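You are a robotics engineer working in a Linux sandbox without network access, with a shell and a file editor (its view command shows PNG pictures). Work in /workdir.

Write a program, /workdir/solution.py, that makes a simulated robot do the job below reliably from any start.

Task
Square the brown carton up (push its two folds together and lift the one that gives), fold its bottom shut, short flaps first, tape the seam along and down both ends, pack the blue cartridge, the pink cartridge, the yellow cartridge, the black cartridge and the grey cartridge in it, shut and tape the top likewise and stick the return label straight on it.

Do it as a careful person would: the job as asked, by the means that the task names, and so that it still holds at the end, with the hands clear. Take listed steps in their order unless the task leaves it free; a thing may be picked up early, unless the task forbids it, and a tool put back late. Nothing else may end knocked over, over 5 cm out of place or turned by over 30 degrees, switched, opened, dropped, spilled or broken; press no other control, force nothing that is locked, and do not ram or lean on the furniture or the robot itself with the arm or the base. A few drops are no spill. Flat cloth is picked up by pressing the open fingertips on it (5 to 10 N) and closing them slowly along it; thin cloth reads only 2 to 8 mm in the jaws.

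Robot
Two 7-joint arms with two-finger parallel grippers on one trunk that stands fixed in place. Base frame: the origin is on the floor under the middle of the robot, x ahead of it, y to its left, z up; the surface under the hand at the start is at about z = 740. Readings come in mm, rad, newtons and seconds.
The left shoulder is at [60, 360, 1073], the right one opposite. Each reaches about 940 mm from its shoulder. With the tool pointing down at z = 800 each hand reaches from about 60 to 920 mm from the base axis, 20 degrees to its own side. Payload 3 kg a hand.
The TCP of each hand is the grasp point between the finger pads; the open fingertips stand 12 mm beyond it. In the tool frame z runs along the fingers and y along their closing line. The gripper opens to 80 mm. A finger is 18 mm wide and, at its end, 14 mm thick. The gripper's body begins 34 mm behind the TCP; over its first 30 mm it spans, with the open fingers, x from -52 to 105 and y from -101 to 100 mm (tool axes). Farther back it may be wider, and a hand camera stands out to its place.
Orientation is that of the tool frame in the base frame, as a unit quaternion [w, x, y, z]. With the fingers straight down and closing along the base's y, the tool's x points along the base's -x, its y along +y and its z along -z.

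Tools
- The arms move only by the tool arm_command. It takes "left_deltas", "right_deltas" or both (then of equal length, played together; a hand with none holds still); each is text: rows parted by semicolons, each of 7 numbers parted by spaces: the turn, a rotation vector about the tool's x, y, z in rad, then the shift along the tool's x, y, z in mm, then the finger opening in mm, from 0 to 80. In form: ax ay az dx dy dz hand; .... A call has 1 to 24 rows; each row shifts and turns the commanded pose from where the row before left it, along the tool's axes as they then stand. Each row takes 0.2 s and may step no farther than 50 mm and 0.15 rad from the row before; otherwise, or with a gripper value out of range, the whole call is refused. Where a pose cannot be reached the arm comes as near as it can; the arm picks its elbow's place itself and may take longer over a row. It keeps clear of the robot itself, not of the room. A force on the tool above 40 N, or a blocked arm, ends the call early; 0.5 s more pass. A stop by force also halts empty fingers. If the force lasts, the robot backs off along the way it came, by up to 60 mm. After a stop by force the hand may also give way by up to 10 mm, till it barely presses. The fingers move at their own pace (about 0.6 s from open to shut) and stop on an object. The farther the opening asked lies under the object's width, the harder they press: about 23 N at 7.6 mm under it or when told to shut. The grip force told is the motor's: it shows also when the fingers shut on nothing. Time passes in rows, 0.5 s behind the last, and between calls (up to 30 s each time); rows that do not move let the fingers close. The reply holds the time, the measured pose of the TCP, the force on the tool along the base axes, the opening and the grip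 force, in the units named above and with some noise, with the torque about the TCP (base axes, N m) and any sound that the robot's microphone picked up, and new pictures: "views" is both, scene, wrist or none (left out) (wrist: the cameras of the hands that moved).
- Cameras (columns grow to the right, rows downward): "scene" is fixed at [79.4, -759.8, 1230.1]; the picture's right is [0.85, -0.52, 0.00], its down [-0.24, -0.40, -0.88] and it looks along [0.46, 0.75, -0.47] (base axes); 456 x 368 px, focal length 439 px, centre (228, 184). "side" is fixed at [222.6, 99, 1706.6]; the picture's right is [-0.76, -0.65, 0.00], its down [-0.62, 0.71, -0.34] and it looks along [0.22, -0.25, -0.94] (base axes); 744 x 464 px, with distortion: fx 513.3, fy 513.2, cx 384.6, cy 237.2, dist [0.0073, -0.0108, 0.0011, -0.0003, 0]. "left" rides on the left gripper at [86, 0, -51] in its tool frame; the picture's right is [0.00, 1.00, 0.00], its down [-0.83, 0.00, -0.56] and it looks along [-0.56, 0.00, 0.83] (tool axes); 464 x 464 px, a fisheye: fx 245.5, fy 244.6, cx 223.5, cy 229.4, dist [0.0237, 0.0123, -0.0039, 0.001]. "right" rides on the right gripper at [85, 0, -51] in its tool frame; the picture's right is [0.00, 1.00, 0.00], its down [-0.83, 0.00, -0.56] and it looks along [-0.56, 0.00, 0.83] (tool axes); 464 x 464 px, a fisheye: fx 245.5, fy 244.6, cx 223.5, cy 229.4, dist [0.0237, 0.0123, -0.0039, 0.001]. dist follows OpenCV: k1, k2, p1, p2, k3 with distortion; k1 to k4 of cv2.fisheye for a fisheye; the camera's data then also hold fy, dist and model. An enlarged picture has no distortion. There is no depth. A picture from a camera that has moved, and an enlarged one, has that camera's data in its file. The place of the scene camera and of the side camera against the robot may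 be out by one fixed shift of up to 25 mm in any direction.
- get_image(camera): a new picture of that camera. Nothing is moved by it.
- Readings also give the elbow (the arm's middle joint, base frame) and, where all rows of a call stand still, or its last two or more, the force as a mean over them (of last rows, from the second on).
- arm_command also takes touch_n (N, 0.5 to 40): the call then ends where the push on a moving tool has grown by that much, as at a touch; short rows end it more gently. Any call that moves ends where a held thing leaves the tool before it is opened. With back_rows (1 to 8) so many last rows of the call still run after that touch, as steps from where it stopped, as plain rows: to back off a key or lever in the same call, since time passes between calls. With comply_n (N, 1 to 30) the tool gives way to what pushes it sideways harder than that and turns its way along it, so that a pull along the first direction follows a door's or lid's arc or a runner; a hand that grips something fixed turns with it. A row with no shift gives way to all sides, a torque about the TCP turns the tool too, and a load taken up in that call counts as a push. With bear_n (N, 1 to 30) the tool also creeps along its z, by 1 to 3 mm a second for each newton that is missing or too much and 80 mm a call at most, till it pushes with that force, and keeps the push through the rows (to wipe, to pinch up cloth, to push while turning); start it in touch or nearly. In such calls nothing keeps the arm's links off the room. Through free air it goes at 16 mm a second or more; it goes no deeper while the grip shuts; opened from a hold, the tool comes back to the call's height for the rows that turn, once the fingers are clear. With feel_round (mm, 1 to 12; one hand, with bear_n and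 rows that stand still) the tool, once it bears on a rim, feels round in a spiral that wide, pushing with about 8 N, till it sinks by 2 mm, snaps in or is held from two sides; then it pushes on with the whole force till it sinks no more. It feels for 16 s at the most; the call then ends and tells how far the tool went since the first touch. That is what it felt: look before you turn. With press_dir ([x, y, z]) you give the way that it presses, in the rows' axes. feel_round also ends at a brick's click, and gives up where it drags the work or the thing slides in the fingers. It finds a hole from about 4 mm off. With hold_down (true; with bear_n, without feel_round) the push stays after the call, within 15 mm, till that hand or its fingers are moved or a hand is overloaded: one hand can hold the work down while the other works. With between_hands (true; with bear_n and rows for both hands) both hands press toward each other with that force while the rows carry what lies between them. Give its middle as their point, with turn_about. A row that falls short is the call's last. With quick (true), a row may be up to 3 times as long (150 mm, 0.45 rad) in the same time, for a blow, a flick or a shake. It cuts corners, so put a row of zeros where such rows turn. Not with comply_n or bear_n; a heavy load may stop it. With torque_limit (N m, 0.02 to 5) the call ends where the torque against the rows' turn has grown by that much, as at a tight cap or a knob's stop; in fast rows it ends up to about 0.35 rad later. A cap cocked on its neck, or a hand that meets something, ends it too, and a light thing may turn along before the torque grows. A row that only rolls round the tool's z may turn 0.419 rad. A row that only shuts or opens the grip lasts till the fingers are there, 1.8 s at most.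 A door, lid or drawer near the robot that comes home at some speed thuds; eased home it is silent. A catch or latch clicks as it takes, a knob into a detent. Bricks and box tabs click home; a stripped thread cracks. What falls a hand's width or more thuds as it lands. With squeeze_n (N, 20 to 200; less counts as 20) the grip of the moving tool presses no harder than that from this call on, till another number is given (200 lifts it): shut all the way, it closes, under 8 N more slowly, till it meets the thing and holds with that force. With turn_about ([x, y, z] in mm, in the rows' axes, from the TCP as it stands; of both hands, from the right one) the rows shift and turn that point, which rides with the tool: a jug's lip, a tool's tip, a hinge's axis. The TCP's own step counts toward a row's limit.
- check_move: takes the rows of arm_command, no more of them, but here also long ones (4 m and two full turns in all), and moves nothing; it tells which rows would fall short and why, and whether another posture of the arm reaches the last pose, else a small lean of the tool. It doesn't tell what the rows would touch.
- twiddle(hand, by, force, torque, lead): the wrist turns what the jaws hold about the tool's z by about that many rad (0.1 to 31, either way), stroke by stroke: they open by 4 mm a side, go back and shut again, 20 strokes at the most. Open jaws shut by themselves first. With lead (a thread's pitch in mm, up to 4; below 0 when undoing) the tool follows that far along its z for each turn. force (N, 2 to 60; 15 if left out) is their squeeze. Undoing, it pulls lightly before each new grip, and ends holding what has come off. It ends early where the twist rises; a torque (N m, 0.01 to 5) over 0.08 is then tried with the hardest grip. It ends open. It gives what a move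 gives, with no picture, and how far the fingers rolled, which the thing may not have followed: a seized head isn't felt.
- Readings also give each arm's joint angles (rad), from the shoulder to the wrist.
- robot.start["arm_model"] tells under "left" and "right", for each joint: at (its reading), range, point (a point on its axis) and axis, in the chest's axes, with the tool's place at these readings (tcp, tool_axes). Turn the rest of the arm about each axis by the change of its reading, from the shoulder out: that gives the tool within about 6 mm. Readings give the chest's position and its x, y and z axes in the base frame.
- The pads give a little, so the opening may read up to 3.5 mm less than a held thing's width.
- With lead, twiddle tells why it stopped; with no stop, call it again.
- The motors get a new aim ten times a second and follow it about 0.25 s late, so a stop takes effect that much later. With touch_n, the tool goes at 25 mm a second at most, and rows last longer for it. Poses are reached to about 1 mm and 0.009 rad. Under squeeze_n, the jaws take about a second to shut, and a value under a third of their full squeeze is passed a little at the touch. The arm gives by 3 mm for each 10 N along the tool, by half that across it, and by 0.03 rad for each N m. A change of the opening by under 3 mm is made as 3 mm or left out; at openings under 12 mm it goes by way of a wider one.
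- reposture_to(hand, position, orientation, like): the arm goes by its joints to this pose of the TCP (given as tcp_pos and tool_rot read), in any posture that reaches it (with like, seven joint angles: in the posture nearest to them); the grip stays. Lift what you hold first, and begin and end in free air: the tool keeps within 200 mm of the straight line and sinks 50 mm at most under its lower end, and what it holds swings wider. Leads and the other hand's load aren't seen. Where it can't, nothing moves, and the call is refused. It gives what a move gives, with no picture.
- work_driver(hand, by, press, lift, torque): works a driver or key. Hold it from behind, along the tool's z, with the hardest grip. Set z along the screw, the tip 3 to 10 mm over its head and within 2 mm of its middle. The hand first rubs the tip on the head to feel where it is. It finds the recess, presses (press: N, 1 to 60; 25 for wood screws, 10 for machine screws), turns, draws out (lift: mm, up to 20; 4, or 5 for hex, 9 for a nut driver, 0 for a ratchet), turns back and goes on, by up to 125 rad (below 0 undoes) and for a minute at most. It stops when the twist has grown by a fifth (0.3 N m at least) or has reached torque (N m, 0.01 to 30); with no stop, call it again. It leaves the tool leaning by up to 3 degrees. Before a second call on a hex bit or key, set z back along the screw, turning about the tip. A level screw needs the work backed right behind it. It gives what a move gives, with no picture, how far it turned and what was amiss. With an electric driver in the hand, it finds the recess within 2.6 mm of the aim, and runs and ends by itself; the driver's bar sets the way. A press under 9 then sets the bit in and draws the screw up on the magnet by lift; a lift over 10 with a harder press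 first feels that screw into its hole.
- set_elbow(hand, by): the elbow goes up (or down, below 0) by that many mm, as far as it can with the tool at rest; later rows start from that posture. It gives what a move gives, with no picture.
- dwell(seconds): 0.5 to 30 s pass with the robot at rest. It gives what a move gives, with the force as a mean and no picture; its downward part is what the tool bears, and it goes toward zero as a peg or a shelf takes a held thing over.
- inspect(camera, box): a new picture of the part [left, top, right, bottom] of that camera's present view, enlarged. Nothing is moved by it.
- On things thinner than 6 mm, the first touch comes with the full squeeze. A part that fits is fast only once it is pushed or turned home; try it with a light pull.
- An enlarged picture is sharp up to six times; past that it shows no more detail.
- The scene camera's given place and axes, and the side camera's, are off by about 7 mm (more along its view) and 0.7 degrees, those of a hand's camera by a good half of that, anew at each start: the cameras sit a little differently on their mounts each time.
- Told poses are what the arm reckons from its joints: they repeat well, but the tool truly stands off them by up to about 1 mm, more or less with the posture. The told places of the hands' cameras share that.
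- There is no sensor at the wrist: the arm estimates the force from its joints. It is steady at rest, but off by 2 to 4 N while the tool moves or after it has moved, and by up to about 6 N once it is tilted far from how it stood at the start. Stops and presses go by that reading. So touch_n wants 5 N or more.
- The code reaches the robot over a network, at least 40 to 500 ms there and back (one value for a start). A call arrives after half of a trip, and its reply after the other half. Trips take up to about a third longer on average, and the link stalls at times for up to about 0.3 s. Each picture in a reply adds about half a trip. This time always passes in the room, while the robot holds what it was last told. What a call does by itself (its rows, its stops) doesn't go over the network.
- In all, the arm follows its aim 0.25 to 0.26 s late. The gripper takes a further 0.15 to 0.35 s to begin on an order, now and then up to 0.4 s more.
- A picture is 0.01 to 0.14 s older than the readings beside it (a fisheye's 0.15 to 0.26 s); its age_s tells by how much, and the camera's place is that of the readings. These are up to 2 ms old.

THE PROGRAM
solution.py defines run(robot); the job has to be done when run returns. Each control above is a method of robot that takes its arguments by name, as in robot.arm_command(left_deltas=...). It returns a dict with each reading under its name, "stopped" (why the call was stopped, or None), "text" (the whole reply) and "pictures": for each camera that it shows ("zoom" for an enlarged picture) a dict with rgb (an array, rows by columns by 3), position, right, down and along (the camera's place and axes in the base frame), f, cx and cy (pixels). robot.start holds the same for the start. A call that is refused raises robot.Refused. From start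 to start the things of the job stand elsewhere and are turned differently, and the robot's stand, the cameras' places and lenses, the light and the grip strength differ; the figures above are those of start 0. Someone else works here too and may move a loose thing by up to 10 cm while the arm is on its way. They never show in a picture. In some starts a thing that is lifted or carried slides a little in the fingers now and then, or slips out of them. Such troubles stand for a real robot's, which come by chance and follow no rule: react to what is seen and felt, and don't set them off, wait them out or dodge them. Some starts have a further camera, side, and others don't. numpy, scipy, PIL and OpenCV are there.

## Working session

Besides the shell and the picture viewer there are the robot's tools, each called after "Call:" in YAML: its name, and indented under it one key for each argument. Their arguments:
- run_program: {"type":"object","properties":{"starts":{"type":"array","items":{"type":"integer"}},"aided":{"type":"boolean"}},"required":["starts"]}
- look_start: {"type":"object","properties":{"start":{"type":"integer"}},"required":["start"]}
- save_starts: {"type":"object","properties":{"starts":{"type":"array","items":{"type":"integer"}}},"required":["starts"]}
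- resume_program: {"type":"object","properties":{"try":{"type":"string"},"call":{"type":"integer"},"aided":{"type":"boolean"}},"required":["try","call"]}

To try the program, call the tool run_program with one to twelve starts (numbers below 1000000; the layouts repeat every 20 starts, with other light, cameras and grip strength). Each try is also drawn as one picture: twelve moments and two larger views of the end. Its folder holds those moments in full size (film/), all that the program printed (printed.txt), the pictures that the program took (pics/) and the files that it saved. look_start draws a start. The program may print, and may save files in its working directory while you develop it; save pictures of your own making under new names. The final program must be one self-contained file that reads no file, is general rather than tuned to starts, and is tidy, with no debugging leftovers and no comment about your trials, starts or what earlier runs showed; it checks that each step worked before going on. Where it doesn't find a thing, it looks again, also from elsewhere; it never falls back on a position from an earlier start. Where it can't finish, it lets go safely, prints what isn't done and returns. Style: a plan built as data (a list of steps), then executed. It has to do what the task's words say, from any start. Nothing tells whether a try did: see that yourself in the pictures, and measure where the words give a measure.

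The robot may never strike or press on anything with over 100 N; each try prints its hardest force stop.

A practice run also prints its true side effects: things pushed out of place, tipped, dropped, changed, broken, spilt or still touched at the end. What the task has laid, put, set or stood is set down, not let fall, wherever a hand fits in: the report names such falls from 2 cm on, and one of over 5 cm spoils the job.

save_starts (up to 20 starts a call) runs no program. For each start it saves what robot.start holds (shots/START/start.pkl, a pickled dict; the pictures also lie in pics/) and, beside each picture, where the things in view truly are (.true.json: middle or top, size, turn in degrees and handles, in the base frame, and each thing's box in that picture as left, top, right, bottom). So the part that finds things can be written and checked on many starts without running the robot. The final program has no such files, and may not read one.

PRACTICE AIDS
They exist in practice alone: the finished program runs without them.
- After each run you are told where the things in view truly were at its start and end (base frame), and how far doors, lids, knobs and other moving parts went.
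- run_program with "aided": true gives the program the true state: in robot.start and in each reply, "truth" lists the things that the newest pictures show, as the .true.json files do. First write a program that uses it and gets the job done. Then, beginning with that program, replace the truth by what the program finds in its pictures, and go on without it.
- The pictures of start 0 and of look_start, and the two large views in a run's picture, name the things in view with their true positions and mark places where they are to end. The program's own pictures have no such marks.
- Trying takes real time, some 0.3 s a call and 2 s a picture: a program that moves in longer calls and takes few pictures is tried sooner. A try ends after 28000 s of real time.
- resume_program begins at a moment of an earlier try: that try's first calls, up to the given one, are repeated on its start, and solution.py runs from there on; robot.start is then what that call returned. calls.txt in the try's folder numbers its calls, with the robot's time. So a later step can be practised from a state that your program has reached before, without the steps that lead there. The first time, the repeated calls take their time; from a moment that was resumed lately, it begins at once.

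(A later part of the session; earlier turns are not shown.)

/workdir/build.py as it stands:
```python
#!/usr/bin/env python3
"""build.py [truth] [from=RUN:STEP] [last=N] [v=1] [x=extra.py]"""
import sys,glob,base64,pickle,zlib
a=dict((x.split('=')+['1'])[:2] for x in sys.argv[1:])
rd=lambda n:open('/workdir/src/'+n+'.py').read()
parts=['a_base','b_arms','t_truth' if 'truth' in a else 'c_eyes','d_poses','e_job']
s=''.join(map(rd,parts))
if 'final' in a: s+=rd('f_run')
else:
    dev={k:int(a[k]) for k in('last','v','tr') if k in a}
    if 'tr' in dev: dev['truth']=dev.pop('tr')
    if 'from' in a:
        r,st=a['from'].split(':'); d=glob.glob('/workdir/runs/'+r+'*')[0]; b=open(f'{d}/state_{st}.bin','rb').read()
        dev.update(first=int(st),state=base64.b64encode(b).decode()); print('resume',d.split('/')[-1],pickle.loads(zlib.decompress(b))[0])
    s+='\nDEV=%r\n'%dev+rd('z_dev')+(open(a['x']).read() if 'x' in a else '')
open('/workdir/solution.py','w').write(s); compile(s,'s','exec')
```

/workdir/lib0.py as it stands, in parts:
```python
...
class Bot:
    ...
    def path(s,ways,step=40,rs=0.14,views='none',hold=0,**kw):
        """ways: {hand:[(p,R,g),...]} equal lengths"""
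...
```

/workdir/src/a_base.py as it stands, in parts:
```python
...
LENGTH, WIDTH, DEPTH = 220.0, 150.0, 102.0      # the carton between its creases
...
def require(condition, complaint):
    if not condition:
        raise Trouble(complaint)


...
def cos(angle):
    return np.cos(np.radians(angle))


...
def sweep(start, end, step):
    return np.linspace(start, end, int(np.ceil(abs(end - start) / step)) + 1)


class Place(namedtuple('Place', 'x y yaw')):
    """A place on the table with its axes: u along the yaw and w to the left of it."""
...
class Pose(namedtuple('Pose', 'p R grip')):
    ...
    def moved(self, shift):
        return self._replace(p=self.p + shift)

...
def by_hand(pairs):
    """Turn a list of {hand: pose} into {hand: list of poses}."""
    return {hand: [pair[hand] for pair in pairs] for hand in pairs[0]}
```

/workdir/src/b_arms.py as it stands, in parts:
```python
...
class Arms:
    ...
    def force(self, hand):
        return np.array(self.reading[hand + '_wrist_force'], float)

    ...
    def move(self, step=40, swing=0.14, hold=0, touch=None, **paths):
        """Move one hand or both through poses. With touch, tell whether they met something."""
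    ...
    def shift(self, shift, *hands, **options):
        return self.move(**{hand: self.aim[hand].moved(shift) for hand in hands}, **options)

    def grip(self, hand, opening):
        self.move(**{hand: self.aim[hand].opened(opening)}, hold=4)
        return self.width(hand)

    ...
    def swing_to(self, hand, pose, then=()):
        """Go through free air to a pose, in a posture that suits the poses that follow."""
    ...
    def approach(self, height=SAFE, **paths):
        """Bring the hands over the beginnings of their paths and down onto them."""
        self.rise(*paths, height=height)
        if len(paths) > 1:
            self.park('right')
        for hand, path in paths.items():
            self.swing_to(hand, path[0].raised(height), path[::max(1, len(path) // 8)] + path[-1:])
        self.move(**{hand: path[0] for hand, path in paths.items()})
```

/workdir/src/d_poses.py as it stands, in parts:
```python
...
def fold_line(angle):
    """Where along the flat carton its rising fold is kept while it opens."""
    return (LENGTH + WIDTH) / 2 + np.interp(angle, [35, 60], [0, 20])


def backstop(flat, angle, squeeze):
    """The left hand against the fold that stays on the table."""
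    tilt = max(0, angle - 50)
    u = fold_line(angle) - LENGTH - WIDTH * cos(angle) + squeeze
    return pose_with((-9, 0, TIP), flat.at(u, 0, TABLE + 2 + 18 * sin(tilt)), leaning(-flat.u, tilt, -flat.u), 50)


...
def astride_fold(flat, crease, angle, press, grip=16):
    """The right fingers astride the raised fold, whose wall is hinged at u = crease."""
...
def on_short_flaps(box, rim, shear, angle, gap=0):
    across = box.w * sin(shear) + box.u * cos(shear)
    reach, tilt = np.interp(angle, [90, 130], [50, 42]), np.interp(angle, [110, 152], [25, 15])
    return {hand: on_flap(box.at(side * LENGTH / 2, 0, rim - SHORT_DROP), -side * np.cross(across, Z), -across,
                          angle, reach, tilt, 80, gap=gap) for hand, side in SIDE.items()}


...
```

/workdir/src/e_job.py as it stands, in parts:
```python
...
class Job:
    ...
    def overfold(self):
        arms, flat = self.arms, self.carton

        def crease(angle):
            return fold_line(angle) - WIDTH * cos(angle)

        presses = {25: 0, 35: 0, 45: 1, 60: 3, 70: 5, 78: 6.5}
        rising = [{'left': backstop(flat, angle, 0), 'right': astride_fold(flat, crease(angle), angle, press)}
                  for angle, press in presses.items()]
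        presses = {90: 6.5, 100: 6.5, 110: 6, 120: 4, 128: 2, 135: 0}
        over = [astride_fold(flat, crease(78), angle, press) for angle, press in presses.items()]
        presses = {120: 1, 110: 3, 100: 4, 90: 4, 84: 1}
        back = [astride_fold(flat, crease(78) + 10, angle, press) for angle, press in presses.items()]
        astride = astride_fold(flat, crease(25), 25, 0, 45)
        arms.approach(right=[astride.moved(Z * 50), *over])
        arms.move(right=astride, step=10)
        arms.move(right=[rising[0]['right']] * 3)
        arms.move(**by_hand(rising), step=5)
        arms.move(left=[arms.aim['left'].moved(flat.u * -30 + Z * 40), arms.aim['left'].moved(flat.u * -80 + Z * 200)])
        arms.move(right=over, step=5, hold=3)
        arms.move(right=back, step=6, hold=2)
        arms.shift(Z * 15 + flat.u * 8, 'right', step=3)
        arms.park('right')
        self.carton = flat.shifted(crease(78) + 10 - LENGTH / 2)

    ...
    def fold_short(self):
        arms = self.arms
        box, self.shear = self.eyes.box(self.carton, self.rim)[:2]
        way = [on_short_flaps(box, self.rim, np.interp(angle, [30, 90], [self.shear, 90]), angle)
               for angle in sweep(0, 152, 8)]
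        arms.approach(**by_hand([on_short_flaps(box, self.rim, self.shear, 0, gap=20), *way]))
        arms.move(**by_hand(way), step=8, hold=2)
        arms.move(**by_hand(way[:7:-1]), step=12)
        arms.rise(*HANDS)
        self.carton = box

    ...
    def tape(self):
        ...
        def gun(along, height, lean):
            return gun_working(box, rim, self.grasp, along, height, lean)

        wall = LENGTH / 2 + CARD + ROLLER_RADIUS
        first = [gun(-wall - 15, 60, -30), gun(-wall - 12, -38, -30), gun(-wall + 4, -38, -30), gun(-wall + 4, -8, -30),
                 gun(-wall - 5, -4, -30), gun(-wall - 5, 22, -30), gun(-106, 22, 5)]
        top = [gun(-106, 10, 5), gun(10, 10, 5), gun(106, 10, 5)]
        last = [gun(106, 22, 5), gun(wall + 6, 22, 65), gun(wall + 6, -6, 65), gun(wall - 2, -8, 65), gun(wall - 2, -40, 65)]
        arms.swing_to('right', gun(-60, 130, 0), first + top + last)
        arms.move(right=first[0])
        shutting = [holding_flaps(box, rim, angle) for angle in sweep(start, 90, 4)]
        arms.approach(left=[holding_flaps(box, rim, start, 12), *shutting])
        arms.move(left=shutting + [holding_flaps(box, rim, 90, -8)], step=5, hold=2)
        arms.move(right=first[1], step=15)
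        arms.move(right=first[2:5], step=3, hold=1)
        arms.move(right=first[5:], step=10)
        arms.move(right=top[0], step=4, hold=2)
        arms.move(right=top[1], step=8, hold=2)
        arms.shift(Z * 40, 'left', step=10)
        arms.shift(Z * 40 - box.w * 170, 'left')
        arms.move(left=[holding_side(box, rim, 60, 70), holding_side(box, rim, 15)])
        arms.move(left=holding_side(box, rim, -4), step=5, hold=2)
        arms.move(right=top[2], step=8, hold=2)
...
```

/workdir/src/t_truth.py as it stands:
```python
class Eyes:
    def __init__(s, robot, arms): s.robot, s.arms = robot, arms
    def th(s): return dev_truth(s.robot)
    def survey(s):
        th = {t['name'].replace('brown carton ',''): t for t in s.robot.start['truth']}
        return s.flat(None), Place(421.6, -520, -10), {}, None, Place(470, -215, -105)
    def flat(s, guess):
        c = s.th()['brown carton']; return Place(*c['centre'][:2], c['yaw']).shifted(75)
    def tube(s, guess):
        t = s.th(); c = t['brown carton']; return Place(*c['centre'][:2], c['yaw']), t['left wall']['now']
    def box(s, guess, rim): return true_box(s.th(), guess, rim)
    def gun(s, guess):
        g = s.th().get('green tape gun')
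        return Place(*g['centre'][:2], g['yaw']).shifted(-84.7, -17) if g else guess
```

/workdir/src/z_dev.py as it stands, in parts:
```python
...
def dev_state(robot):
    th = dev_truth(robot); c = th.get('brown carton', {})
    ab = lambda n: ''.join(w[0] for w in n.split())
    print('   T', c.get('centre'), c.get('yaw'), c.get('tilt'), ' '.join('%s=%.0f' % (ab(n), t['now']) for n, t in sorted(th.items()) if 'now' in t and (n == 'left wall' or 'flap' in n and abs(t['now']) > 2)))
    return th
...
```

Call:
run_program:
  starts: [0]
  aided: true

```text
start 0: the program ran to its end; ended at 69 s after 39 calls; force stops 1, the hardest at 40 N; side effects: return carton right is still touched; return carton back is still touched; return carton left is still touched; picture: runs/049_start0/film.png
truly, at the start (base frame, mm): brown carton middle [444.0, -182.0, 742.0], turned -102.0 degrees; blue cartridge middle [345.0, 84.0, 764.0], turned -92.0 degrees; brown carton inside top [400.0, -173.0, 818.0], turned -102.0 degrees; pink cartridge middle [400.0, 80.0, 764.0], turned -97.0 degrees; yellow cartridge middle [456.0, 77.0, 764.0], turned -93.0 degrees; black cartridge middle [512.0, 73.0, 764.0], turned -91.0 degrees; grey cartridge middle [568.0, 69.0, 764.0], turned -96.0 degrees; return label middle [496.0, 255.0, 815.0], turned -115.0 degrees; label feeder middle [526.0, 241.0, 777.0], turned -115.0 degrees; brown carton left top flap middle [534.0, -165.0, 748.0], turned to 0.0 degrees (shut 90.0, open 0.0); brown carton front top flap middle [531.0, -200.0, 742.0], turned to 0.0 degrees (shut 90.0, open 0.0); brown carton left wall middle [451.0, -148.0, 748.0], turned to 2.0 degrees (shut 90.0, open 0.0); brown carton back top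 flap middle [501.0, -347.0, 751.0], turned to 0.0 degrees (shut 90.0, open 0.0); brown carton back wall middle [414.0, -329.0, 751.0], turned to 178.0 degrees (shut 90.0, open 0.0); brown carton right top flap middle [490.0, -381.0, 744.0], turned to -0.0 degrees (shut 90.0, open 0.0); brown carton left bottom flap middle [368.0, -131.0, 748.0], turned to 0.0 degrees (shut 90.0, open 0.0)
truly, at the end (base frame, mm): brown carton middle [470.0, -251.0, 744.0], turned -90.0 degrees; blue cartridge middle [345.0, 84.0, 764.0], turned -92.0 degrees; pink cartridge middle [400.0, 80.0, 764.0], turned -97.0 degrees; yellow cartridge middle [456.0, 77.0, 764.0], turned -93.0 degrees; black cartridge middle [512.0, 73.0, 764.0], turned -91.0 degrees; grey cartridge middle [568.0, 69.0, 764.0], turned -96.0 degrees; return label middle [496.0, 255.0, 815.0], turned -115.0 degrees; brown carton left wall middle [470.0, -172.0, 816.0], turned to 65.3 degrees (shut 90.0, open 0.0); brown carton right wall middle [471.0, -395.0, 810.0], turned to 65.3 degrees (shut 90.0, open 0.0); brown carton back wall middle [470.0, -316.0, 883.0], turned to 114.7 degrees (shut 90.0, open 0.0); brown carton left bottom flap middle [385.0, -172.0, 816.0], turned to 0.0 degrees (shut 90.0, open 0.0); brown carton left top flap middle [554.0, -171.0, 816.0], turned to 0.0 degrees (shut 90.0, open 0.0); brown carton right bottom flap middle [386.0, -395.0, 810.0], turned to -0.0 degrees (shut 90.0, open 0.0); brown carton right top flap middle [556.0, -394.0, 810.0], turned to 0.0 degrees (shut 90.0, open 0.0); brown carton back bottom flap middle [382.0, -316.0, 883.0], turned to 0.0 degrees (shut 90.0, open 0.0); brown carton back top flap middle [559.0, -315.0, 883.0], turned to 0.0 degrees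 (shut 90.0, open 0.0)
truly, parts that move: brown carton left top flap turns from 90 (shut) to 0 (open) degrees: 0 at the start, 0 to 0 on the way, 0 at the end; brown carton front top flap turns from 90 (shut) to 0 (open) degrees: 0 at the start, 0 to 0.1 on the way, 0.1 at the end; brown carton left wall turns from 90 (shut) to 0 (open) degrees: 2 at the start, 2 to 83.9 on the way, 65.3 at the end; brown carton back top flap turns from 90 (shut) to 0 (open) degrees: 0 at the start, 0 to 0 on the way, 0 at the end; brown carton back wall turns from 90 (shut) to 0 (open) degrees: 178 at the start, 96.1 to 178 on the way, 114.7 at the end; brown carton right top flap turns from 90 (shut) to 0 (open) degrees: -0 at the start, -0 to -0 on the way, 0 at the end; brown carton left bottom flap turns from 90 (shut) to 0 (open) degrees: 0 at the start, 0 to 0 on the way, 0 at the end; brown carton right wall turns from 90 (shut) to 0 (open) degrees: 2 at the start, 2 to 83.9 on the way, 65.3 at the end
#0 find the things @0
   T [444.0, -182.0, 742.0] -102.0 0 lw=2
#1 slide the flat carton clear @4
   12 l [ 449 -157  763] F[-1  2  7] g60.1 r [ 408 -353  765] F[ 0 -1  6] g59.8 
   13 l [ 470 -116  763] F[-2 -4  6] g59.7 r [ 470 -315  765] F[ 0 -2  8] g59.8 
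   T [468.0, -142.0, 742.0] -90.0 0 lw=2
#2 open the carton @16
   24 l [469 -24 755] F[-3 29  9] g50.2 r [ 468 -410  755] F[  2 -29   0] g49.9 
   25 l [469 -24 755] F[-4 32 10] g50.2 r [ 468 -409  768] F[  1 -28   2] g49.9 
   26 l [ 468 -110  755] F[-1  9  2] g50.1 r [ 468 -429  877] F[ 1 -7  3] g49.9 
   27 l [ 469 -164  757] F[-1  6  0] g49.9 r [ 468 -429  897] F[ 1 -3  0] g49.9 
   T [469.0, -158.0, 742.0] -90.0 0 lw=28
#3 square the carton @31
   37 l [ 469 -128  755] F[-1  3  0] g49.9 r [ 470 -424  893] F[ 1 -1  2] g16.2 stopped in row 24 (left hand): the force on the tool passed its limit at 40 N (the reading
FAILED 37 Trouble('stopped in row 24 (left hand): the force on the tool passed its limit at 40 N (the readings are from after the stop); the commanded pose is now the measured one') [('overfold', 538), ('move', 266), ('require', 37)]
   T [470.0, -251.0, 744.0] -90.0 1 lw=65
```

```bash
cd /workdir && cat > x1.py <<'E'
def extra(job, robot):
    arms, flat = job.arms, job.carton
    crease=lambda a: fold_line(a) - WIDTH * cos(a)
    astride = astride_fold(flat, crease(25), 25, 0, 45)
    arms.approach(right=[astride.moved(Z * 50)])
    arms.move(right=astride, step=10); dev_state(robot)
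    for a,p in {25: 0, 35: 0, 45: 1, 52:2, 60: 3, 65:4, 70: 5, 74:6, 78: 6.5}.items():
        arms.move(left=backstop(flat, a, 0), right=astride_fold(flat, crease(a), a, p), step=5, hold=3); print(a,end=''); dev_state(robot)
E
./build.py truth v=2 from=049:3 last=2 x=x1.py
```

```text
resume 049_start0 31
```

Call:
resume_program:
  try: "049_start0"
  call: 31
  aided: true

```text
start 0: the program ran to its end; ended at 88 s after 33 calls; force stops 0; side effects: return carton right is still touched; return carton back is still touched; return carton left is still touched; picture: runs/050_start0/film.png
truly, at the start (base frame, mm): brown carton middle [444.0, -182.0, 742.0], turned -102.0 degrees; blue cartridge middle [345.0, 84.0, 764.0], turned -92.0 degrees; brown carton inside top [400.0, -173.0, 818.0], turned -102.0 degrees; pink cartridge middle [400.0, 80.0, 764.0], turned -97.0 degrees; yellow cartridge middle [456.0, 77.0, 764.0], turned -93.0 degrees; black cartridge middle [512.0, 73.0, 764.0], turned -91.0 degrees; grey cartridge middle [568.0, 69.0, 764.0], turned -96.0 degrees; return label middle [496.0, 255.0, 815.0], turned -115.0 degrees; label feeder middle [526.0, 241.0, 777.0], turned -115.0 degrees; brown carton left top flap middle [534.0, -165.0, 748.0], turned to 0.0 degrees (shut 90.0, open 0.0); brown carton front top flap middle [531.0, -200.0, 742.0], turned to 0.0 degrees (shut 90.0, open 0.0); brown carton left wall middle [451.0, -148.0, 748.0], turned to 2.0 degrees (shut 90.0, open 0.0); brown carton back top flap middle [501.0, -347.0, 751.0], turned to 0.0 degrees (shut 90.0, open 0.0); brown carton back wall middle [414.0, -329.0, 751.0], turned to 178.0 degrees (shut 90.0, open 0.0); brown carton right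 top flap middle [490.0, -381.0, 744.0], turned to -0.0 degrees (shut 90.0, open 0.0); brown carton left bottom flap middle [368.0, -131.0, 748.0], turned to 0.0 degrees (shut 90.0, open 0.0)
truly, at the end (base frame, mm): brown carton middle [470.0, -276.0, 746.0], turned -90.0 degrees; blue cartridge middle [345.0, 84.0, 764.0], turned -92.0 degrees; pink cartridge middle [400.0, 80.0, 764.0], turned -97.0 degrees; yellow cartridge middle [456.0, 77.0, 764.0], turned -93.0 degrees; black cartridge middle [512.0, 73.0, 764.0], turned -91.0 degrees; grey cartridge middle [568.0, 69.0, 764.0], turned -96.0 degrees; return label middle [496.0, 255.0, 815.0], turned -115.0 degrees; brown carton left wall middle [470.0, -185.0, 825.0], turned to 76.4 degrees (shut 90.0, open 0.0); brown carton right wall middle [470.0, -408.0, 815.0], turned to 76.4 degrees (shut 90.0, open 0.0); brown carton back wall middle [470.0, -317.0, 894.0], turned to 103.6 degrees (shut 90.0, open 0.0); brown carton left bottom flap middle [385.0, -185.0, 825.0], turned to 0.0 degrees (shut 90.0, open 0.0); brown carton left top flap middle [555.0, -185.0, 825.0], turned to 0.0 degrees (shut 90.0, open 0.0); brown carton right top flap middle [555.0, -408.0, 815.0], turned to 0.0 degrees (shut 90.0, open 0.0); brown carton right bottom flap middle [385.0, -408.0, 815.0], turned to -0.0 degrees (shut 90.0, open 0.0); brown carton back top flap middle [559.0, -317.0, 894.0], turned to 0.0 degrees (shut 90.0, open 0.0); brown carton back bottom flap middle [381.0, -317.0, 894.0], turned to 0.0 degrees (shut 90.0, open 0.0)
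truly, parts that move: brown carton left top flap turns from 90 (shut) to 0 (open) degrees: 0 at the start, 0 to 0 on the way, 0 at the end; brown carton front top flap turns from 90 (shut) to 0 (open) degrees: 0 at the start, 0 to 0.1 on the way, 0.1 at the end; brown carton left wall turns from 90 (shut) to 0 (open) degrees: 2 at the start, 2 to 83.9 on the way, 76.4 at the end; brown carton back top flap turns from 90 (shut) to 0 (open) degrees: 0 at the start, 0 to 0 on the way, 0 at the end; brown carton back wall turns from 90 (shut) to 0 (open) degrees: 178 at the start, 96.1 to 178 on the way, 103.6 at the end; brown carton right top flap turns from 90 (shut) to 0 (open) degrees: -0 at the start, -0 to -0 on the way, 0 at the end; brown carton left bottom flap turns from 90 (shut) to 0 (open) degrees: 0 at the start, 0 to 0 on the way, 0 at the end; brown carton right wall turns from 90 (shut) to 0 (open) degrees: 2 at the start, 2 to 83.9 on the way, 76.4 at the end
   32 r [ 467 -420 1070] F[1 0 0] g49.9 
   33 r [ 468 -412 1070] F[ 2  0 -1] g49.9 
   34 r [ 468 -412  865] F[2 0 0] g45.0 
   35 r [ 467 -413  815] F[0 0 0] g45.0 
   T [469.0, -157.0, 742.0] -90.0 0 lw=25
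   38 l [468 -37 754] F[0 3 0] g49.9 r [ 468 -399  820] F[ 0 -2  1] g16.3 
25   T [469.0, -157.0, 742.0] -90.0 0 lw=24
   41 l [468 -49 754] F[-1  6  1] g49.9 r [ 468 -400  842] F[ 1 -4  1] g16.6 
35   T [468.0, -169.0, 742.0] -90.0 0 lw=34
   44 l [468 -73 754] F[-1  8  0] g49.9 r [ 469 -409  862] F[ 0 -6  5] g16.6 
45   T [469.0, -194.0, 742.0] -90.0 0 lw=44
   47 l [468 -91 753] F[ 1 10 -1] g49.9 r [ 468 -414  874] F[ 1 -6  7] g16.6 
52   T [469.0, -212.0, 742.0] -90.0 0 lw=51
   50 l [ 468 -112  754] F[-2 12 -2] g49.9 r [ 469 -421  885] F[ 2 -7  9] g16.3 
60   T [469.0, -234.0, 743.0] -90.0 1 lw=59
   53 l [ 469 -123  755] F[-1 13  0] g49.9 r [ 469 -423  891] F[ 0 -6 10] g16.2 
65   T [469.0, -246.0, 744.0] -90.0 1 lw=64
   56 l [ 469 -134  756] F[-2 14 -1] g49.9 r [ 470 -424  896] F[ 2 -8 13] g16.1 
70   T [470.0, -257.0, 745.0] -90.0 2 lw=69
   59 l [ 469 -143  756] F[-1 16 -1] g49.9 r [ 470 -425  899] F[ 2 -7 16] g15.8 
74   T [470.0, -266.0, 746.0] -90.0 2 lw=73
   62 l [ 469 -152  756] F[-1 14  1] g49.9 r [ 470 -426  902] F[ 1 -6 19] g15.4 
78   T [470.0, -276.0, 746.0] -90.0 2 lw=76
```

```bash
cd /workdir && python3 - <<'E'
p='src/e_job.py'; s=open(p).read()
s=s.replace("presses = {25: 0, 35: 0, 45: 1, 60: 3, 70: 5, 78: 6.5}","presses = {25: 0, 35: 0, 45: -0.5, 52: -0.5, 60: -0.5, 70: 0, 78: 0}")
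s=s.replace("        arms.move(**by_hand(rising), step=5)\n","        arms.move(**by_hand(rising), step=5, hold=1)\n        arms.move(right=astride_fold(flat, crease(78), 78, 6.5), step=3, hold=1)\n")
open(p,'w').write(s)
E
./build.py truth v=1 from=049:3
```

```text
resume 049_start0 31
```

Call:
resume_program:
  try: "049_start0"
  call: 31
  aided: true

```text
start 0: the program ran to its end; ended at 105 s after 25 calls; force stops 1, the hardest at 55 N; side effects: none; picture: runs/051_start0/film.png
truly, at the start (base frame, mm): brown carton middle [444.0, -182.0, 742.0], turned -102.0 degrees; blue cartridge middle [345.0, 84.0, 764.0], turned -92.0 degrees; brown carton inside top [400.0, -173.0, 818.0], turned -102.0 degrees; pink cartridge middle [400.0, 80.0, 764.0], turned -97.0 degrees; yellow cartridge middle [456.0, 77.0, 764.0], turned -93.0 degrees; black cartridge middle [512.0, 73.0, 764.0], turned -91.0 degrees; grey cartridge middle [568.0, 69.0, 764.0], turned -96.0 degrees; return label middle [496.0, 255.0, 815.0], turned -115.0 degrees; label feeder middle [526.0, 241.0, 777.0], turned -115.0 degrees; brown carton left top flap middle [534.0, -165.0, 748.0], turned to 0.0 degrees (shut 90.0, open 0.0); brown carton front top flap middle [531.0, -200.0, 742.0], turned to 0.0 degrees (shut 90.0, open 0.0); brown carton left wall middle [451.0, -148.0, 748.0], turned to 2.0 degrees (shut 90.0, open 0.0); brown carton back top flap middle [501.0, -347.0, 751.0], turned to 0.0 degrees (shut 90.0, open 0.0); brown carton back wall middle [414.0, -329.0, 751.0], turned to 178.0 degrees (shut 90.0, open 0.0); brown carton right top flap middle [490.0, -381.0, 744.0], turned to -0.0 degrees (shut 90.0, open 0.0); brown carton left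 bottom flap middle [368.0, -131.0, 748.0], turned to 0.0 degrees (shut 90.0, open 0.0)
truly, at the end (base frame, mm): brown carton middle [468.0, -179.0, 742.0], turned -90.0 degrees; blue cartridge middle [345.0, 84.0, 764.0], turned -92.0 degrees; brown carton inside top [424.0, -179.0, 818.0], turned -90.0 degrees; pink cartridge middle [400.0, 80.0, 764.0], turned -97.0 degrees; yellow cartridge middle [456.0, 77.0, 764.0], turned -93.0 degrees; black cartridge middle [512.0, 73.0, 764.0], turned -91.0 degrees; grey cartridge middle [568.0, 69.0, 764.0], turned -96.0 degrees; return label middle [496.0, 255.0, 815.0], turned -115.0 degrees; brown carton back bottom flap middle [379.0, -311.0, 816.0], turned to 0.0 degrees (shut 90.0, open 0.0); brown carton front bottom flap middle [379.0, -179.0, 742.0], turned to 0.0 degrees (shut 90.0, open 0.0); brown carton left bottom flap middle [383.0, -134.0, 780.0], turned to 0.2 degrees (shut 90.0, open 0.0); brown carton right bottom flap middle [383.0, -356.0, 777.0], turned to -0.0 degrees (shut 90.0, open 0.0); brown carton back wall middle [468.0, -311.0, 816.0], turned to 152.1 degrees (shut 90.0, open 0.0); brown carton left wall middle [468.0, -134.0, 781.0], turned to 27.9 degrees (shut 90.0, open 0.0); brown carton right wall middle [468.0, -356.0, 777.0], turned to 27.9 degrees (shut 90.0, open 0.0); brown carton back top flap middle [557.0, -311.0, 816.0], turned to 0.0 degrees (shut 90.0, open 0.0)
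truly, parts that move: brown carton left top flap turns from 90 (shut) to 0 (open) degrees: 0 at the start, 0 to 0.2 on the way, 0.2 at the end; brown carton front top flap turns from 90 (shut) to 0 (open) degrees: 0 at the start, 0 to 0.1 on the way, 0 at the end; brown carton left wall turns from 90 (shut) to 0 (open) degrees: 2 at the start, 2 to 78.2 on the way, 27.9 at the end; brown carton back top flap turns from 90 (shut) to 0 (open) degrees: 0 at the start, 0 to 0 on the way, 0 at the end; brown carton back wall turns from 90 (shut) to 0 (open) degrees: 178 at the start, 101.9 to 178 on the way, 152.1 at the end; brown carton right top flap turns from 90 (shut) to 0 (open) degrees: -0 at the start, -0 to -0 on the way, 0 at the end; brown carton left bottom flap turns from 90 (shut) to 0 (open) degrees: 0 at the start, 0 to 0.2 on the way, 0.2 at the end; brown carton right wall turns from 90 (shut) to 0 (open) degrees: 27.9 at the start, 24.6 to 78.1 on the way, 27.9 at the end
#3 square the carton @31
   37 l [ 469 -132  756] F[ 0  9 -1] g49.9 r [ 469 -423  895] F[ 1 -4  7] g16.1 
   38 l [ 468 -155  756] F[-1  8  0] g50.1 r [ 469 -424  904] F[ 1 -5  7] g15.8 
   39 r [ 469 -426  903] F[-2 -6 19] g15.1 
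   T [468.0, -179.0, 742.0] -90.0 0 lw=28
#4 stand the carton bottom up @49
   54 l [ 313 -239  842] F[-1  3  0] g40.0 stopped in row 7 (left hand): the force on the tool passed its limit at 55 N (the readings
FAILED 54 Trouble('stopped in row 7 (left hand): the force on the tool passed its limit at 55 N (the readings are from after the stop); the commanded pose is now the measured one') [('stand_up', 552), ('approach', 321), ('move', 266), ('require', 37)]
   T [468.0, -179.0, 742.0] -90.0 0 lw=28
```

```bash
cd /workdir && python3 - <<'E'
p='src/e_job.py'; s=open(p).read()
s=s.replace("60: -0.5, 70: 0, 78: 0}","60: -0.5, 70: 0, 78: 0, 85: 0}")
s=s.replace("astride_fold(flat, crease(78), 78, 6.5)","astride_fold(flat, crease(85), 85, 7.5)").replace("crease(78)","crease(85)")
s=s.replace("presses = {90: 6.5, 100: 6.5,","presses = {92: 7.5, 100: 7,")
s=s.replace("        arms.move(left=[arms.aim['left'].moved(flat.u * -30 + Z * 40), arms.aim['left'].moved(flat.u * -80 + Z * 200)])\n",
"        arms.shift(flat.u * -12, 'left', step=4)\n        arms.shift(flat.u * -110 + Z * 200, 'left')\n")
open(p,'w').write(s)
p='src/d_poses.py'; s=open(p).read()
s=s.replace("tilt = max(0, angle - 50)","tilt = np.interp(angle, [48, 85], [0, 33])")
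open(p,'w').write(s)
p='src/b_arms.py'; s=open(p).read()
s=s.replace("        self.move(**{hand: path[0] for hand, path in paths.items()})","        self.move(**{hand: path[0] for hand, path in paths.items()}, step=25)")
open(p,'w').write(s)
p='src/t_truth.py'; s=open(p).read()
s=s.replace("return Place(*c['centre'][:2], c['yaw']), t['left wall']['now']","require(t['left wall']['now']>70,'flat'); return Place(*c['centre'][:2], c['yaw']), t['left wall']['now']")
open(p,'w').write(s)
E
./build.py truth v=1 from=049:3
```

```text
resume 049_start0 31
```

Call:
resume_program:
  try: "049_start0"
  call: 31
  aided: true

```text
start 0: the program ran to its end; ended at 157 s after 53 calls; force stops 1, the hardest at 42 N; side effects: return carton back bottom is still touched; return carton front bottom is still touched; picture: runs/052_start0/film.png
truly, at the start (base frame, mm): brown carton middle [444.0, -182.0, 742.0], turned -102.0 degrees; blue cartridge middle [345.0, 84.0, 764.0], turned -92.0 degrees; brown carton inside top [400.0, -173.0, 818.0], turned -102.0 degrees; pink cartridge middle [400.0, 80.0, 764.0], turned -97.0 degrees; yellow cartridge middle [456.0, 77.0, 764.0], turned -93.0 degrees; black cartridge middle [512.0, 73.0, 764.0], turned -91.0 degrees; grey cartridge middle [568.0, 69.0, 764.0], turned -96.0 degrees; return label middle [496.0, 255.0, 815.0], turned -115.0 degrees; label feeder middle [526.0, 241.0, 777.0], turned -115.0 degrees; brown carton left top flap middle [534.0, -165.0, 748.0], turned to 0.0 degrees (shut 90.0, open 0.0); brown carton front top flap middle [531.0, -200.0, 742.0], turned to 0.0 degrees (shut 90.0, open 0.0); brown carton left wall middle [451.0, -148.0, 748.0], turned to 2.0 degrees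 (shut 90.0, open 0.0); brown carton back top flap middle [501.0, -347.0, 751.0], turned to 0.0 degrees (shut 90.0, open 0.0); brown carton back wall middle [414.0, -329.0, 751.0], turned to 178.0 degrees (shut 90.0, open 0.0); brown carton right top flap middle [490.0, -381.0, 744.0], turned to -0.0 degrees (shut 90.0, open 0.0); brown carton left bottom flap middle [368.0, -131.0, 748.0], turned to 0.0 degrees (shut 90.0, open 0.0)
truly, at the end (base frame, mm): brown carton middle [394.0, -198.0, 866.0], turned -105.0 degrees; blue cartridge middle [345.0, 84.0, 764.0], turned -92.0 degrees; brown carton inside top [468.0, -218.0, 911.0], turned -105.0 degrees; pink cartridge middle [400.0, 80.0, 764.0], turned -97.0 degrees; yellow cartridge middle [456.0, 77.0, 764.0], turned -93.0 degrees; black cartridge middle [512.0, 73.0, 764.0], turned -91.0 degrees; grey cartridge middle [568.0, 69.0, 764.0], turned -96.0 degrees; return label middle [496.0, 255.0, 815.0], turned -115.0 degrees; brown carton front bottom flap middle [403.0, -201.0, 954.0], turned to 13.6 degrees (shut 90.0, open 0.0); brown carton back bottom flap middle [534.0, -236.0, 955.0], turned to 13.6 degrees (shut 90.0, open 0.0); brown carton back wall middle [543.0, -239.0, 867.0], turned to 90.1 degrees (shut 90.0, open 0.0); brown carton right bottom flap middle [449.0, -290.0, 921.0], turned to 78.2 degrees (shut 90.0, open 0.0); brown carton left bottom flap middle [488.0, -146.0, 921.0], turned to 78.0 degrees (shut 90.0, open 0.0); brown carton front top flap middle [395.0, -198.0, 778.0], turned to 0.4 degrees (shut 90.0, open 0.0); brown carton back top flap middle [543.0, -238.0, 778.0], turned to 0.6 degrees (shut 90.0, open 0.0); brown carton right wall middle [439.0, -326.0, 867.0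], turned to 89.9 degrees (shut 90.0, open 0.0)
truly, parts that move: brown carton left top flap turns from 90 (shut) to 0 (open) degrees: 0 at the start, 0 to 0 on the way, 0 at the end; brown carton front top flap turns from 90 (shut) to 0 (open) degrees: 0 at the start, 0 to 0.7 on the way, 0.4 at the end; brown carton left wall turns from 90 (shut) to 0 (open) degrees: 2 at the start, 2 to 90.9 on the way, 89.9 at the end; brown carton back top flap turns from 90 (shut) to 0 (open) degrees: 0 at the start, 0 to 0.6 on the way, 0.6 at the end; brown carton back wall turns from 90 (shut) to 0 (open) degrees: 178 at the start, 45 to 178 on the way, 90.1 at the end; brown carton right top flap turns from 90 (shut) to 0 (open) degrees: -0 at the start, -0 to -0 on the way, 0 at the end; brown carton left bottom flap turns from 90 (shut) to 0 (open) degrees: 0 at the start, 0 to 144.3 on the way, 78 at the end; brown carton right wall turns from 90 (shut) to 0 (open) degrees: 27.9 at the start, 24.9 to 135 on the way, 89.9 at the end
#3 square the carton @31
   37 l [ 468 -132  756] F[-2  6 -1] g49.9 r [ 468 -422  896] F[ 1 -4  5] g16.1 
   38 l [ 469 -172  757] F[-2  9  0] g49.9 r [ 469 -425  907] F[ 1 -2 11] g15.3 
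   39 r [ 470 -427  906] F[-2 -4 27] g14.1 
   44 r [ 468 -427  903] F[1 1 7] g17.2 
   T [470.0, -310.0, 742.0] -90.0 0 lw=82
#4 stand the carton bottom up @50
   60 l [ 553 -196  983] F[0 0 2] g3.3 stopped in row 7 (left hand): the force on the tool changed by as much as was asked; the c
   T [398.0, -184.0, 866.0] -105.0 90 lw=82
#5 fold the short bottom flaps @65
   T [396.0, -191.0, 866.0] -105.0 90 lbf=77 lw=87 rbf=78
#6 fold the long bottom flaps @75
   82 l [ 358 -191  950] F[-12   5   0] g78.1 r [ 578 -245  952] F[11 -2 -1] g77.2 stopped in row 15 (left hand): the force on the tool passed its limit at 42 N (the reading
FAILED 82 Trouble('stopped in row 15 (left hand): the force on the tool passed its limit at 42 N (the readings are from after the stop); the commanded pose is now the measured one') [('fold_long', 579), ('move', 266), ('require', 37)]
   T [394.0, -198.0, 866.0] -105.0 90 bbf=14 fbf=14 lbf=78 lw=90 rbf=78
```

```bash
cd /workdir && cat > x1.py <<'E'
def extra(job, robot):
    arms, rim = job.arms, job.rim
    box, shear = job.eyes.box(job.carton, rim)[:2]
    P=lambda a: on_short_flaps(box, rim, np.interp(a, [30, 90], [shear, 90]), a)
    arms.approach(**by_hand([on_short_flaps(box, rim, shear, 0, gap=20)]))
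    last=0
    for mx,hold in ((152,2),(152,2),(152,20),(160,2),(168,2)):
        arms.move(**by_hand([P(a) for a in sweep(last,mx,8)]), step=8, hold=hold); print(mx,hold,arms.force('left'),arms.force('right'),end=''); dev_state(robot)
        arms.move(**by_hand([P(a) for a in sweep(mx,64,8)]), step=12,hold=2); dev_state(robot); last=64
E
./build.py truth v=1 from=052:5 last=4 x=x1.py
```

```text
resume 052_start0 65
```

Call:
resume_program:
  try: "052_start0"
  call: 65
  aided: true

```text
start 0: the program ran to its end; ended at 183 s after 36 calls; force stops 0; side effects: none; picture: runs/053_start0/film.png
truly, at the start (base frame, mm): brown carton middle [444.0, -182.0, 742.0], turned -102.0 degrees; blue cartridge middle [345.0, 84.0, 764.0], turned -92.0 degrees; brown carton inside top [400.0, -173.0, 818.0], turned -102.0 degrees; pink cartridge middle [400.0, 80.0, 764.0], turned -97.0 degrees; yellow cartridge middle [456.0, 77.0, 764.0], turned -93.0 degrees; black cartridge middle [512.0, 73.0, 764.0], turned -91.0 degrees; grey cartridge middle [568.0, 69.0, 764.0], turned -96.0 degrees; return label middle [496.0, 255.0, 815.0], turned -115.0 degrees; label feeder middle [526.0, 241.0, 777.0], turned -115.0 degrees; brown carton left top flap middle [534.0, -165.0, 748.0], turned to 0.0 degrees (shut 90.0, open 0.0); brown carton front top flap middle [531.0, -200.0, 742.0], turned to 0.0 degrees (shut 90.0, open 0.0); brown carton left wall middle [451.0, -148.0, 748.0], turned to 2.0 degrees (shut 90.0, open 0.0); brown carton back top flap middle [501.0, -347.0, 751.0], turned to 0.0 degrees (shut 90.0, open 0.0); brown carton back wall middle [414.0, -329.0, 751.0], turned to 178.0 degrees (shut 90.0, open 0.0); brown carton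 right top flap middle [490.0, -381.0, 744.0], turned to -0.0 degrees (shut 90.0, open 0.0); brown carton left bottom flap middle [368.0, -131.0, 748.0], turned to 0.0 degrees (shut 90.0, open 0.0)
truly, at the end (base frame, mm): brown carton middle [395.0, -193.0, 866.0], turned -104.0 degrees; blue cartridge middle [345.0, 84.0, 764.0], turned -92.0 degrees; brown carton inside top [469.0, -211.0, 911.0], turned -104.0 degrees; pink cartridge middle [400.0, 80.0, 764.0], turned -97.0 degrees; yellow cartridge middle [456.0, 77.0, 764.0], turned -93.0 degrees; black cartridge middle [512.0, 73.0, 764.0], turned -91.0 degrees; grey cartridge middle [568.0, 69.0, 764.0], turned -96.0 degrees; return label middle [496.0, 255.0, 815.0], turned -115.0 degrees; brown carton right bottom flap middle [452.0, -286.0, 909.0], turned to 96.0 degrees (shut 90.0, open 0.0); brown carton left bottom flap middle [485.0, -142.0, 909.0], turned to 96.5 degrees (shut 90.0, open 0.0); brown carton right wall middle [442.0, -323.0, 866.0], turned to 87.7 degrees (shut 90.0, open 0.0); brown carton left wall middle [495.0, -105.0, 866.0], turned to 87.7 degrees (shut 90.0, open 0.0); brown carton back bottom flap middle [543.0, -236.0, 955.0], turned to -1.4 degrees (shut 90.0, open 0.0); brown carton front bottom flap middle [394.0, -193.0, 955.0], turned to -1.4 degrees (shut 90.0, open 0.0); brown carton right top flap middle [442.0, -323.0, 782.0], turned to 0.0 degrees (shut 90.0, open 0.0); brown carton left top flap middle [495.0, -105.0, 782.0], turned to 0.0 degrees (shut 90.0, open 0.0)
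truly, parts that move: brown carton left top flap turns from 90 (shut) to 0 (open) degrees: 0 at the start, 0 to 0 on the way, 0 at the end; brown carton front top flap turns from 90 (shut) to 0 (open) degrees: 0 at the start, 0 to 0.2 on the way, 0.2 at the end; brown carton left wall turns from 90 (shut) to 0 (open) degrees: 2 at the start, 2 to 90.9 on the way, 87.7 at the end; brown carton back top flap turns from 90 (shut) to 0 (open) degrees: 0 at the start, 0 to 0 on the way, 0 at the end; brown carton back wall turns from 90 (shut) to 0 (open) degrees: 178 at the start, 45 to 178 on the way, 92.5 at the end; brown carton right top flap turns from 90 (shut) to 0 (open) degrees: -0 at the start, -0 to -0 on the way, 0 at the end; brown carton left bottom flap turns from 90 (shut) to 0 (open) degrees: 0 at the start, 0 to 163.3 on the way, 96.5 at the end; brown carton right wall turns from 90 (shut) to 0 (open) degrees: 27.9 at the start, 24.9 to 135 on the way, 87.7 at the end
152 2 [-1.9 -2.8  3.2] [1.9 1.3 1.7]   T [396.0, -192.0, 866.0] -105.0 90 lbf=145 lw=88 rbf=144
   T [395.0, -192.0, 866.0] -105.0 90 lbf=80 lw=88 rbf=79
152 2 [-2.9 -2.2  4.5] [2.4 2.  1. ]   T [396.0, -193.0, 866.0] -104.0 90 lbf=148 lw=87 rbf=145
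   T [395.0, -193.0, 866.0] -105.0 90 lbf=85 lw=87 rbf=84
152 20 [-1.9 -2.   4.2] [1.  2.9 3. ]   T [396.0, -193.0, 866.0] -104.0 90 lbf=147 lw=87 rbf=146
   T [396.0, -193.0, 866.0] -104.0 90 lbf=91 lw=87 rbf=91
160 2 [-1.1 -1.4  3.5] [0.7 2.9 1.6]   T [396.0, -193.0, 866.0] -104.0 90 lbf=156 lw=88 rbf=154
   T [395.0, -193.0, 866.0] -104.0 90 lbf=92 lw=88 rbf=92
168 2 [-1.4 -2.5  2.6] [2.7 2.5 0.9]   T [395.0, -193.0, 866.0] -104.0 90 lbf=163 lw=88 rbf=163
   T [395.0, -193.0, 866.0] -104.0 90 lbf=96 lw=88 rbf=96
```

```bash
cd /workdir && python3 - <<'E'
p='src/e_job.py'; s=open(p).read()
s=s.replace("sweep(0, 152, 8)]","sweep(0, 156, 8)]")
s=s.replace("""        arms.move(**by_hand(way), step=8, hold=2)
        arms.move(**by_hand(way[:7:-1]), step=12)""","""        arms.move(**by_hand(way), step=8)
        arms.wait(6)
        arms.move(**by_hand(way[:7:-1]), step=12)""")
s=s.replace("arms.move(right=over, step=5, hold=3)","arms.move(right=over, step=5)\n        arms.wait(4)")
open(p,'w').write(s)
p='src/b_arms.py'; s=open(p).read()
s=s.replace("    def grip(self, hand, opening):","""    def wait(self, seconds):
        self.reading = self.robot.dwell(seconds=seconds)

    def grip(self, hand, opening):""")
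open(p,'w').write(s)
E
./build.py truth v=1 from=052:5
```

```text
resume 052_start0 65
```

Call:
resume_program:
  try: "052_start0"
  call: 65
  aided: true

```text
start 0: the program ran to its end; ended at 217 s after 52 calls; force stops 0; side effects: return gun is still touched; picture: runs/054_start0/film.png
truly, at the start (base frame, mm): brown carton middle [444.0, -182.0, 742.0], turned -102.0 degrees; blue cartridge middle [345.0, 84.0, 764.0], turned -92.0 degrees; brown carton inside top [400.0, -173.0, 818.0], turned -102.0 degrees; pink cartridge middle [400.0, 80.0, 764.0], turned -97.0 degrees; yellow cartridge middle [456.0, 77.0, 764.0], turned -93.0 degrees; black cartridge middle [512.0, 73.0, 764.0], turned -91.0 degrees; grey cartridge middle [568.0, 69.0, 764.0], turned -96.0 degrees; return label middle [496.0, 255.0, 815.0], turned -115.0 degrees; label feeder middle [526.0, 241.0, 777.0], turned -115.0 degrees; brown carton left top flap middle [534.0, -165.0, 748.0], turned to 0.0 degrees (shut 90.0, open 0.0); brown carton front top flap middle [531.0, -200.0, 742.0], turned to 0.0 degrees (shut 90.0, open 0.0); brown carton left wall middle [451.0, -148.0, 748.0], turned to 2.0 degrees (shut 90.0, open 0.0); brown carton back top flap middle [501.0, -347.0, 751.0], turned to 0.0 degrees (shut 90.0, open 0.0); brown carton back wall middle [414.0, -329.0, 751.0], turned to 178.0 degrees (shut 90.0, open 0.0); brown carton right top flap middle [490.0, -381.0, 744.0], turned to -0.0 degrees (shut 90.0, open 0.0); brown carton left bottom flap middle [368.0, -131.0, 748.0], turned to 0.0 degrees (shut 90.0, open 0.0)
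truly, at the end (base frame, mm): brown carton middle [418.0, -158.0, 866.0], turned -135.0 degrees; blue cartridge middle [345.0, 84.0, 764.0], turned -92.0 degrees; brown carton inside top [472.0, -213.0, 911.0], turned -135.0 degrees; pink cartridge middle [400.0, 80.0, 764.0], turned -97.0 degrees; yellow cartridge middle [456.0, 77.0, 764.0], turned -93.0 degrees; black cartridge middle [512.0, 73.0, 764.0], turned -91.0 degrees; grey cartridge middle [568.0, 69.0, 764.0], turned -96.0 degrees; return label middle [496.0, 255.0, 815.0], turned -115.0 degrees; green tape gun middle [647.0, -35.0, 1077.0], turned -143.0 degrees; brown carton left bottom flap middle [521.0, -162.0, 913.0], turned to 90.2 degrees (shut 90.0, open 0.0); brown carton left wall middle [550.0, -136.0, 866.0], turned to 87.4 degrees (shut 90.0, open 0.0); brown carton front bottom flap middle [436.0, -176.0, 946.0], turned to 41.0 degrees (shut 90.0, open 0.0); brown carton back bottom flap middle [504.0, -253.0, 945.0], turned to 42.1 degrees (shut 90.0, open 0.0); carton leaflet middle [828.0, -72.0, 873.0], turned -74.0 degrees; brown carton left top flap middle [550.0, -136.0, 782.0], turned to 0.0 degrees (shut 90.0, open 0.0); brown carton back wall middle [522.0, -272.0, 866.0], turned to 92.6 degrees (shut 90.0, open 0.0)
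truly, parts that move: brown carton left top flap turns from 90 (shut) to 0 (open) degrees: 0 at the start, 0 to 0 on the way, 0 at the end; brown carton front top flap turns from 90 (shut) to 0 (open) degrees: 0 at the start, -0.2 to 0.9 on the way, -0.2 at the end; brown carton left wall turns from 90 (shut) to 0 (open) degrees: 2 at the start, 2 to 87.7 on the way, 87.4 at the end; brown carton back top flap turns from 90 (shut) to 0 (open) degrees: 0 at the start, 0 to 0.8 on the way, 0.7 at the end; brown carton back wall turns from 90 (shut) to 0 (open) degrees: 178 at the start, 92.2 to 178 on the way, 92.6 at the end; brown carton right top flap turns from 90 (shut) to 0 (open) degrees: -0 at the start, -0 to -0 on the way, 0 at the end; brown carton left bottom flap turns from 90 (shut) to 0 (open) degrees: 0 at the start, 0 to 150.5 on the way, 90.2 at the end; brown carton back bottom flap turns from 90 (shut) to 0 (open) degrees: -0.1 at the start, -1.5 to 83.5 on the way, 42.1 at the end
#5 fold the short bottom flaps @65
   T [395.0, -193.0, 866.0] -105.0 90 lbf=90 lw=88 rbf=88
#6 fold the long bottom flaps @76
   83 l [ 392 -196  910] F[ 2 -2  9] g80.0 r [ 545 -237  909] F[-1  0  7] g80.0 
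   T [395.0, -193.0, 866.0] -105.0 90 bbf=42 fbf=41 lbf=90 lw=87 rbf=89
#7 turn the carton for taping @87
   94 l [ 381 -194  900] F[-11   5   1] g59.8 r [ 555 -239  901] F[11 -3  0] g60.4 
   95 l [ 406 -152  899] F[-8  7  2] g60.0 r [ 533 -280  900] F[ 7 -7 -1] g60.4 
   T [418.0, -158.0, 866.0] -135.0 90 bbf=42 fbf=41 lbf=90 lw=87 rbf=88
#8 take the tape gun @99
   T [418.0, -158.0, 866.0] -135.0 90 bbf=42 fbf=41 rbf=88
#9 tape the bottom @110
   113 r [ 536 -151 1219] F[ 0  3 -7] g22.1 
   114 r [ 649  -37 1111] F[ 0  3 -6] g22.1 
FAILED 115 Refused('it found no way there; nothing moved') [('tape', 642), ('approach', 323), ('swing_to', 302), ('g', 753), ('call', 67), ('_answer', 53)]
   T [418.0, -158.0, 866.0] -135.0 90 bbf=42 fbf=41 lbf=90 lw=87
```

```bash
cd /workdir && python3 - <<'E'
p='src/e_job.py'; s=open(p).read()
a="""        arms.swing_to('right', gun(-60, 130, 0), first + top + last)
        arms.move(right=first[0])
"""
s=s.replace(a,"")
s=s.replace("        arms.move(right=first[1], step=15)\n",a+"        arms.move(right=first[1], step=15)\n")
open(p,'w').write(s)
E
cat > x1.py <<'E'
def extra(job, robot):
    arms=job.arms; box=job.carton
    robot.inspect(camera='side',box=[300,110,500,270]); robot.inspect(camera='scene',box=[90,100,330,300])
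E
./build.py truth v=1 from=054:9 last=10 x=x1.py
```

```text
resume 054_start0 110
```

Call:
resume_program:
  try: "054_start0"
  call: 110
  aided: true

```text
start 0: the program ran to its end; ended at 227 s after 9 calls; force stops 0; side effects: return carton back bottom is still touched; return carton front bottom is still touched; return gun is still touched; picture: runs/055_start0/film.png
truly, at the start (base frame, mm): brown carton middle [444.0, -182.0, 742.0], turned -102.0 degrees; blue cartridge middle [345.0, 84.0, 764.0], turned -92.0 degrees; brown carton inside top [400.0, -173.0, 818.0], turned -102.0 degrees; pink cartridge middle [400.0, 80.0, 764.0], turned -97.0 degrees; yellow cartridge middle [456.0, 77.0, 764.0], turned -93.0 degrees; black cartridge middle [512.0, 73.0, 764.0], turned -91.0 degrees; grey cartridge middle [568.0, 69.0, 764.0], turned -96.0 degrees; return label middle [496.0, 255.0, 815.0], turned -115.0 degrees; label feeder middle [526.0, 241.0, 777.0], turned -115.0 degrees; brown carton left top flap middle [534.0, -165.0, 748.0], turned to 0.0 degrees (shut 90.0, open 0.0); brown carton front top flap middle [531.0, -200.0, 742.0], turned to 0.0 degrees (shut 90.0, open 0.0); brown carton left wall middle [451.0, -148.0, 748.0], turned to 2.0 degrees (shut 90.0, open 0.0); brown carton back top flap middle [501.0, -347.0, 751.0], turned to 0.0 degrees (shut 90.0, open 0.0); brown carton back wall middle [414.0, -329.0, 751.0], turned to 178.0 degrees (shut 90.0, open 0.0); brown carton right top flap middle [490.0, -381.0, 744.0], turned to -0.0 degrees (shut 90.0, open 0.0); brown carton left bottom flap middle [368.0, -131.0, 748.0], turned to 0.0 degrees (shut 90.0, open 0.0)
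truly, at the end (base frame, mm): brown carton middle [419.0, -157.0, 867.0], turned -135.0 degrees; blue cartridge middle [345.0, 84.0, 764.0], turned -92.0 degrees; brown carton inside top [473.0, -212.0, 911.0], turned -135.0 degrees; pink cartridge middle [400.0, 80.0, 764.0], turned -97.0 degrees; yellow cartridge middle [456.0, 77.0, 764.0], turned -93.0 degrees; black cartridge middle [512.0, 73.0, 764.0], turned -91.0 degrees; grey cartridge middle [568.0, 69.0, 764.0], turned -96.0 degrees; return label middle [496.0, 255.0, 815.0], turned -115.0 degrees; brown carton right bottom flap middle [420.0, -267.0, 913.0], turned to 90.1 degrees (shut 90.0, open 0.0); green tape gun middle [630.0, -55.0, 1097.0], turned -138.0 degrees; brown carton right wall middle [392.0, -293.0, 866.0], turned to 87.4 degrees (shut 90.0, open 0.0); brown carton back bottom flap middle [496.0, -244.0, 917.0], turned to 90.3 degrees (shut 90.0, open 0.0); brown carton front bottom flap middle [446.0, -184.0, 917.0], turned to 90.3 degrees (shut 90.0, open 0.0); brown carton back wall middle [523.0, -271.0, 867.0], turned to 92.6 degrees (shut 90.0, open 0.0); brown carton right top flap middle [392.0, -292.0, 781.0], turned to 0.0 degrees (shut 90.0, open 0.0); brown carton left bottom flap middle [522.0, -161.0, 913.0], turned to 90.2 degrees (shut 90.0, open 0.0)
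truly, parts that move: brown carton left top flap turns from 90 (shut) to 0 (open) degrees: 0 at the start, 0 to 0 on the way, 0 at the end; brown carton front top flap turns from 90 (shut) to 0 (open) degrees: 0 at the start, -0.2 to 0.9 on the way, -0.2 at the end; brown carton left wall turns from 90 (shut) to 0 (open) degrees: 2 at the start, 2 to 87.7 on the way, 87.4 at the end; brown carton back top flap turns from 90 (shut) to 0 (open) degrees: 0 at the start, 0 to 0.8 on the way, 0.7 at the end; brown carton back wall turns from 90 (shut) to 0 (open) degrees: 178 at the start, 92.2 to 178 on the way, 92.6 at the end; brown carton right top flap turns from 90 (shut) to 0 (open) degrees: -0 at the start, -0 to -0 on the way, 0 at the end; brown carton left bottom flap turns from 90 (shut) to 0 (open) degrees: 0 at the start, 0 to 150.5 on the way, 90.2 at the end; brown carton back bottom flap turns from 90 (shut) to 0 (open) degrees: -0.1 at the start, -1.5 to 90.3 on the way, 90.3 at the end
#9 tape the bottom @110
   115 l [ 402 -284  934] F[ 1  0 15] g38.4 
   116 r [ 536 -151 1219] F[ 0  3 -8] g22.1 
   117 r [ 628  -58 1130] F[ 0  3 -6] g22.1 
FAILED 117 Trouble('the right hand fell short of its pose') [('tape', 643), ('move', 271), ('check_arrival', 280)]
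   T [419.0, -157.0, 867.0] -135.0 90 bbf=90 fbf=90 lbf=90 rbf=90
```

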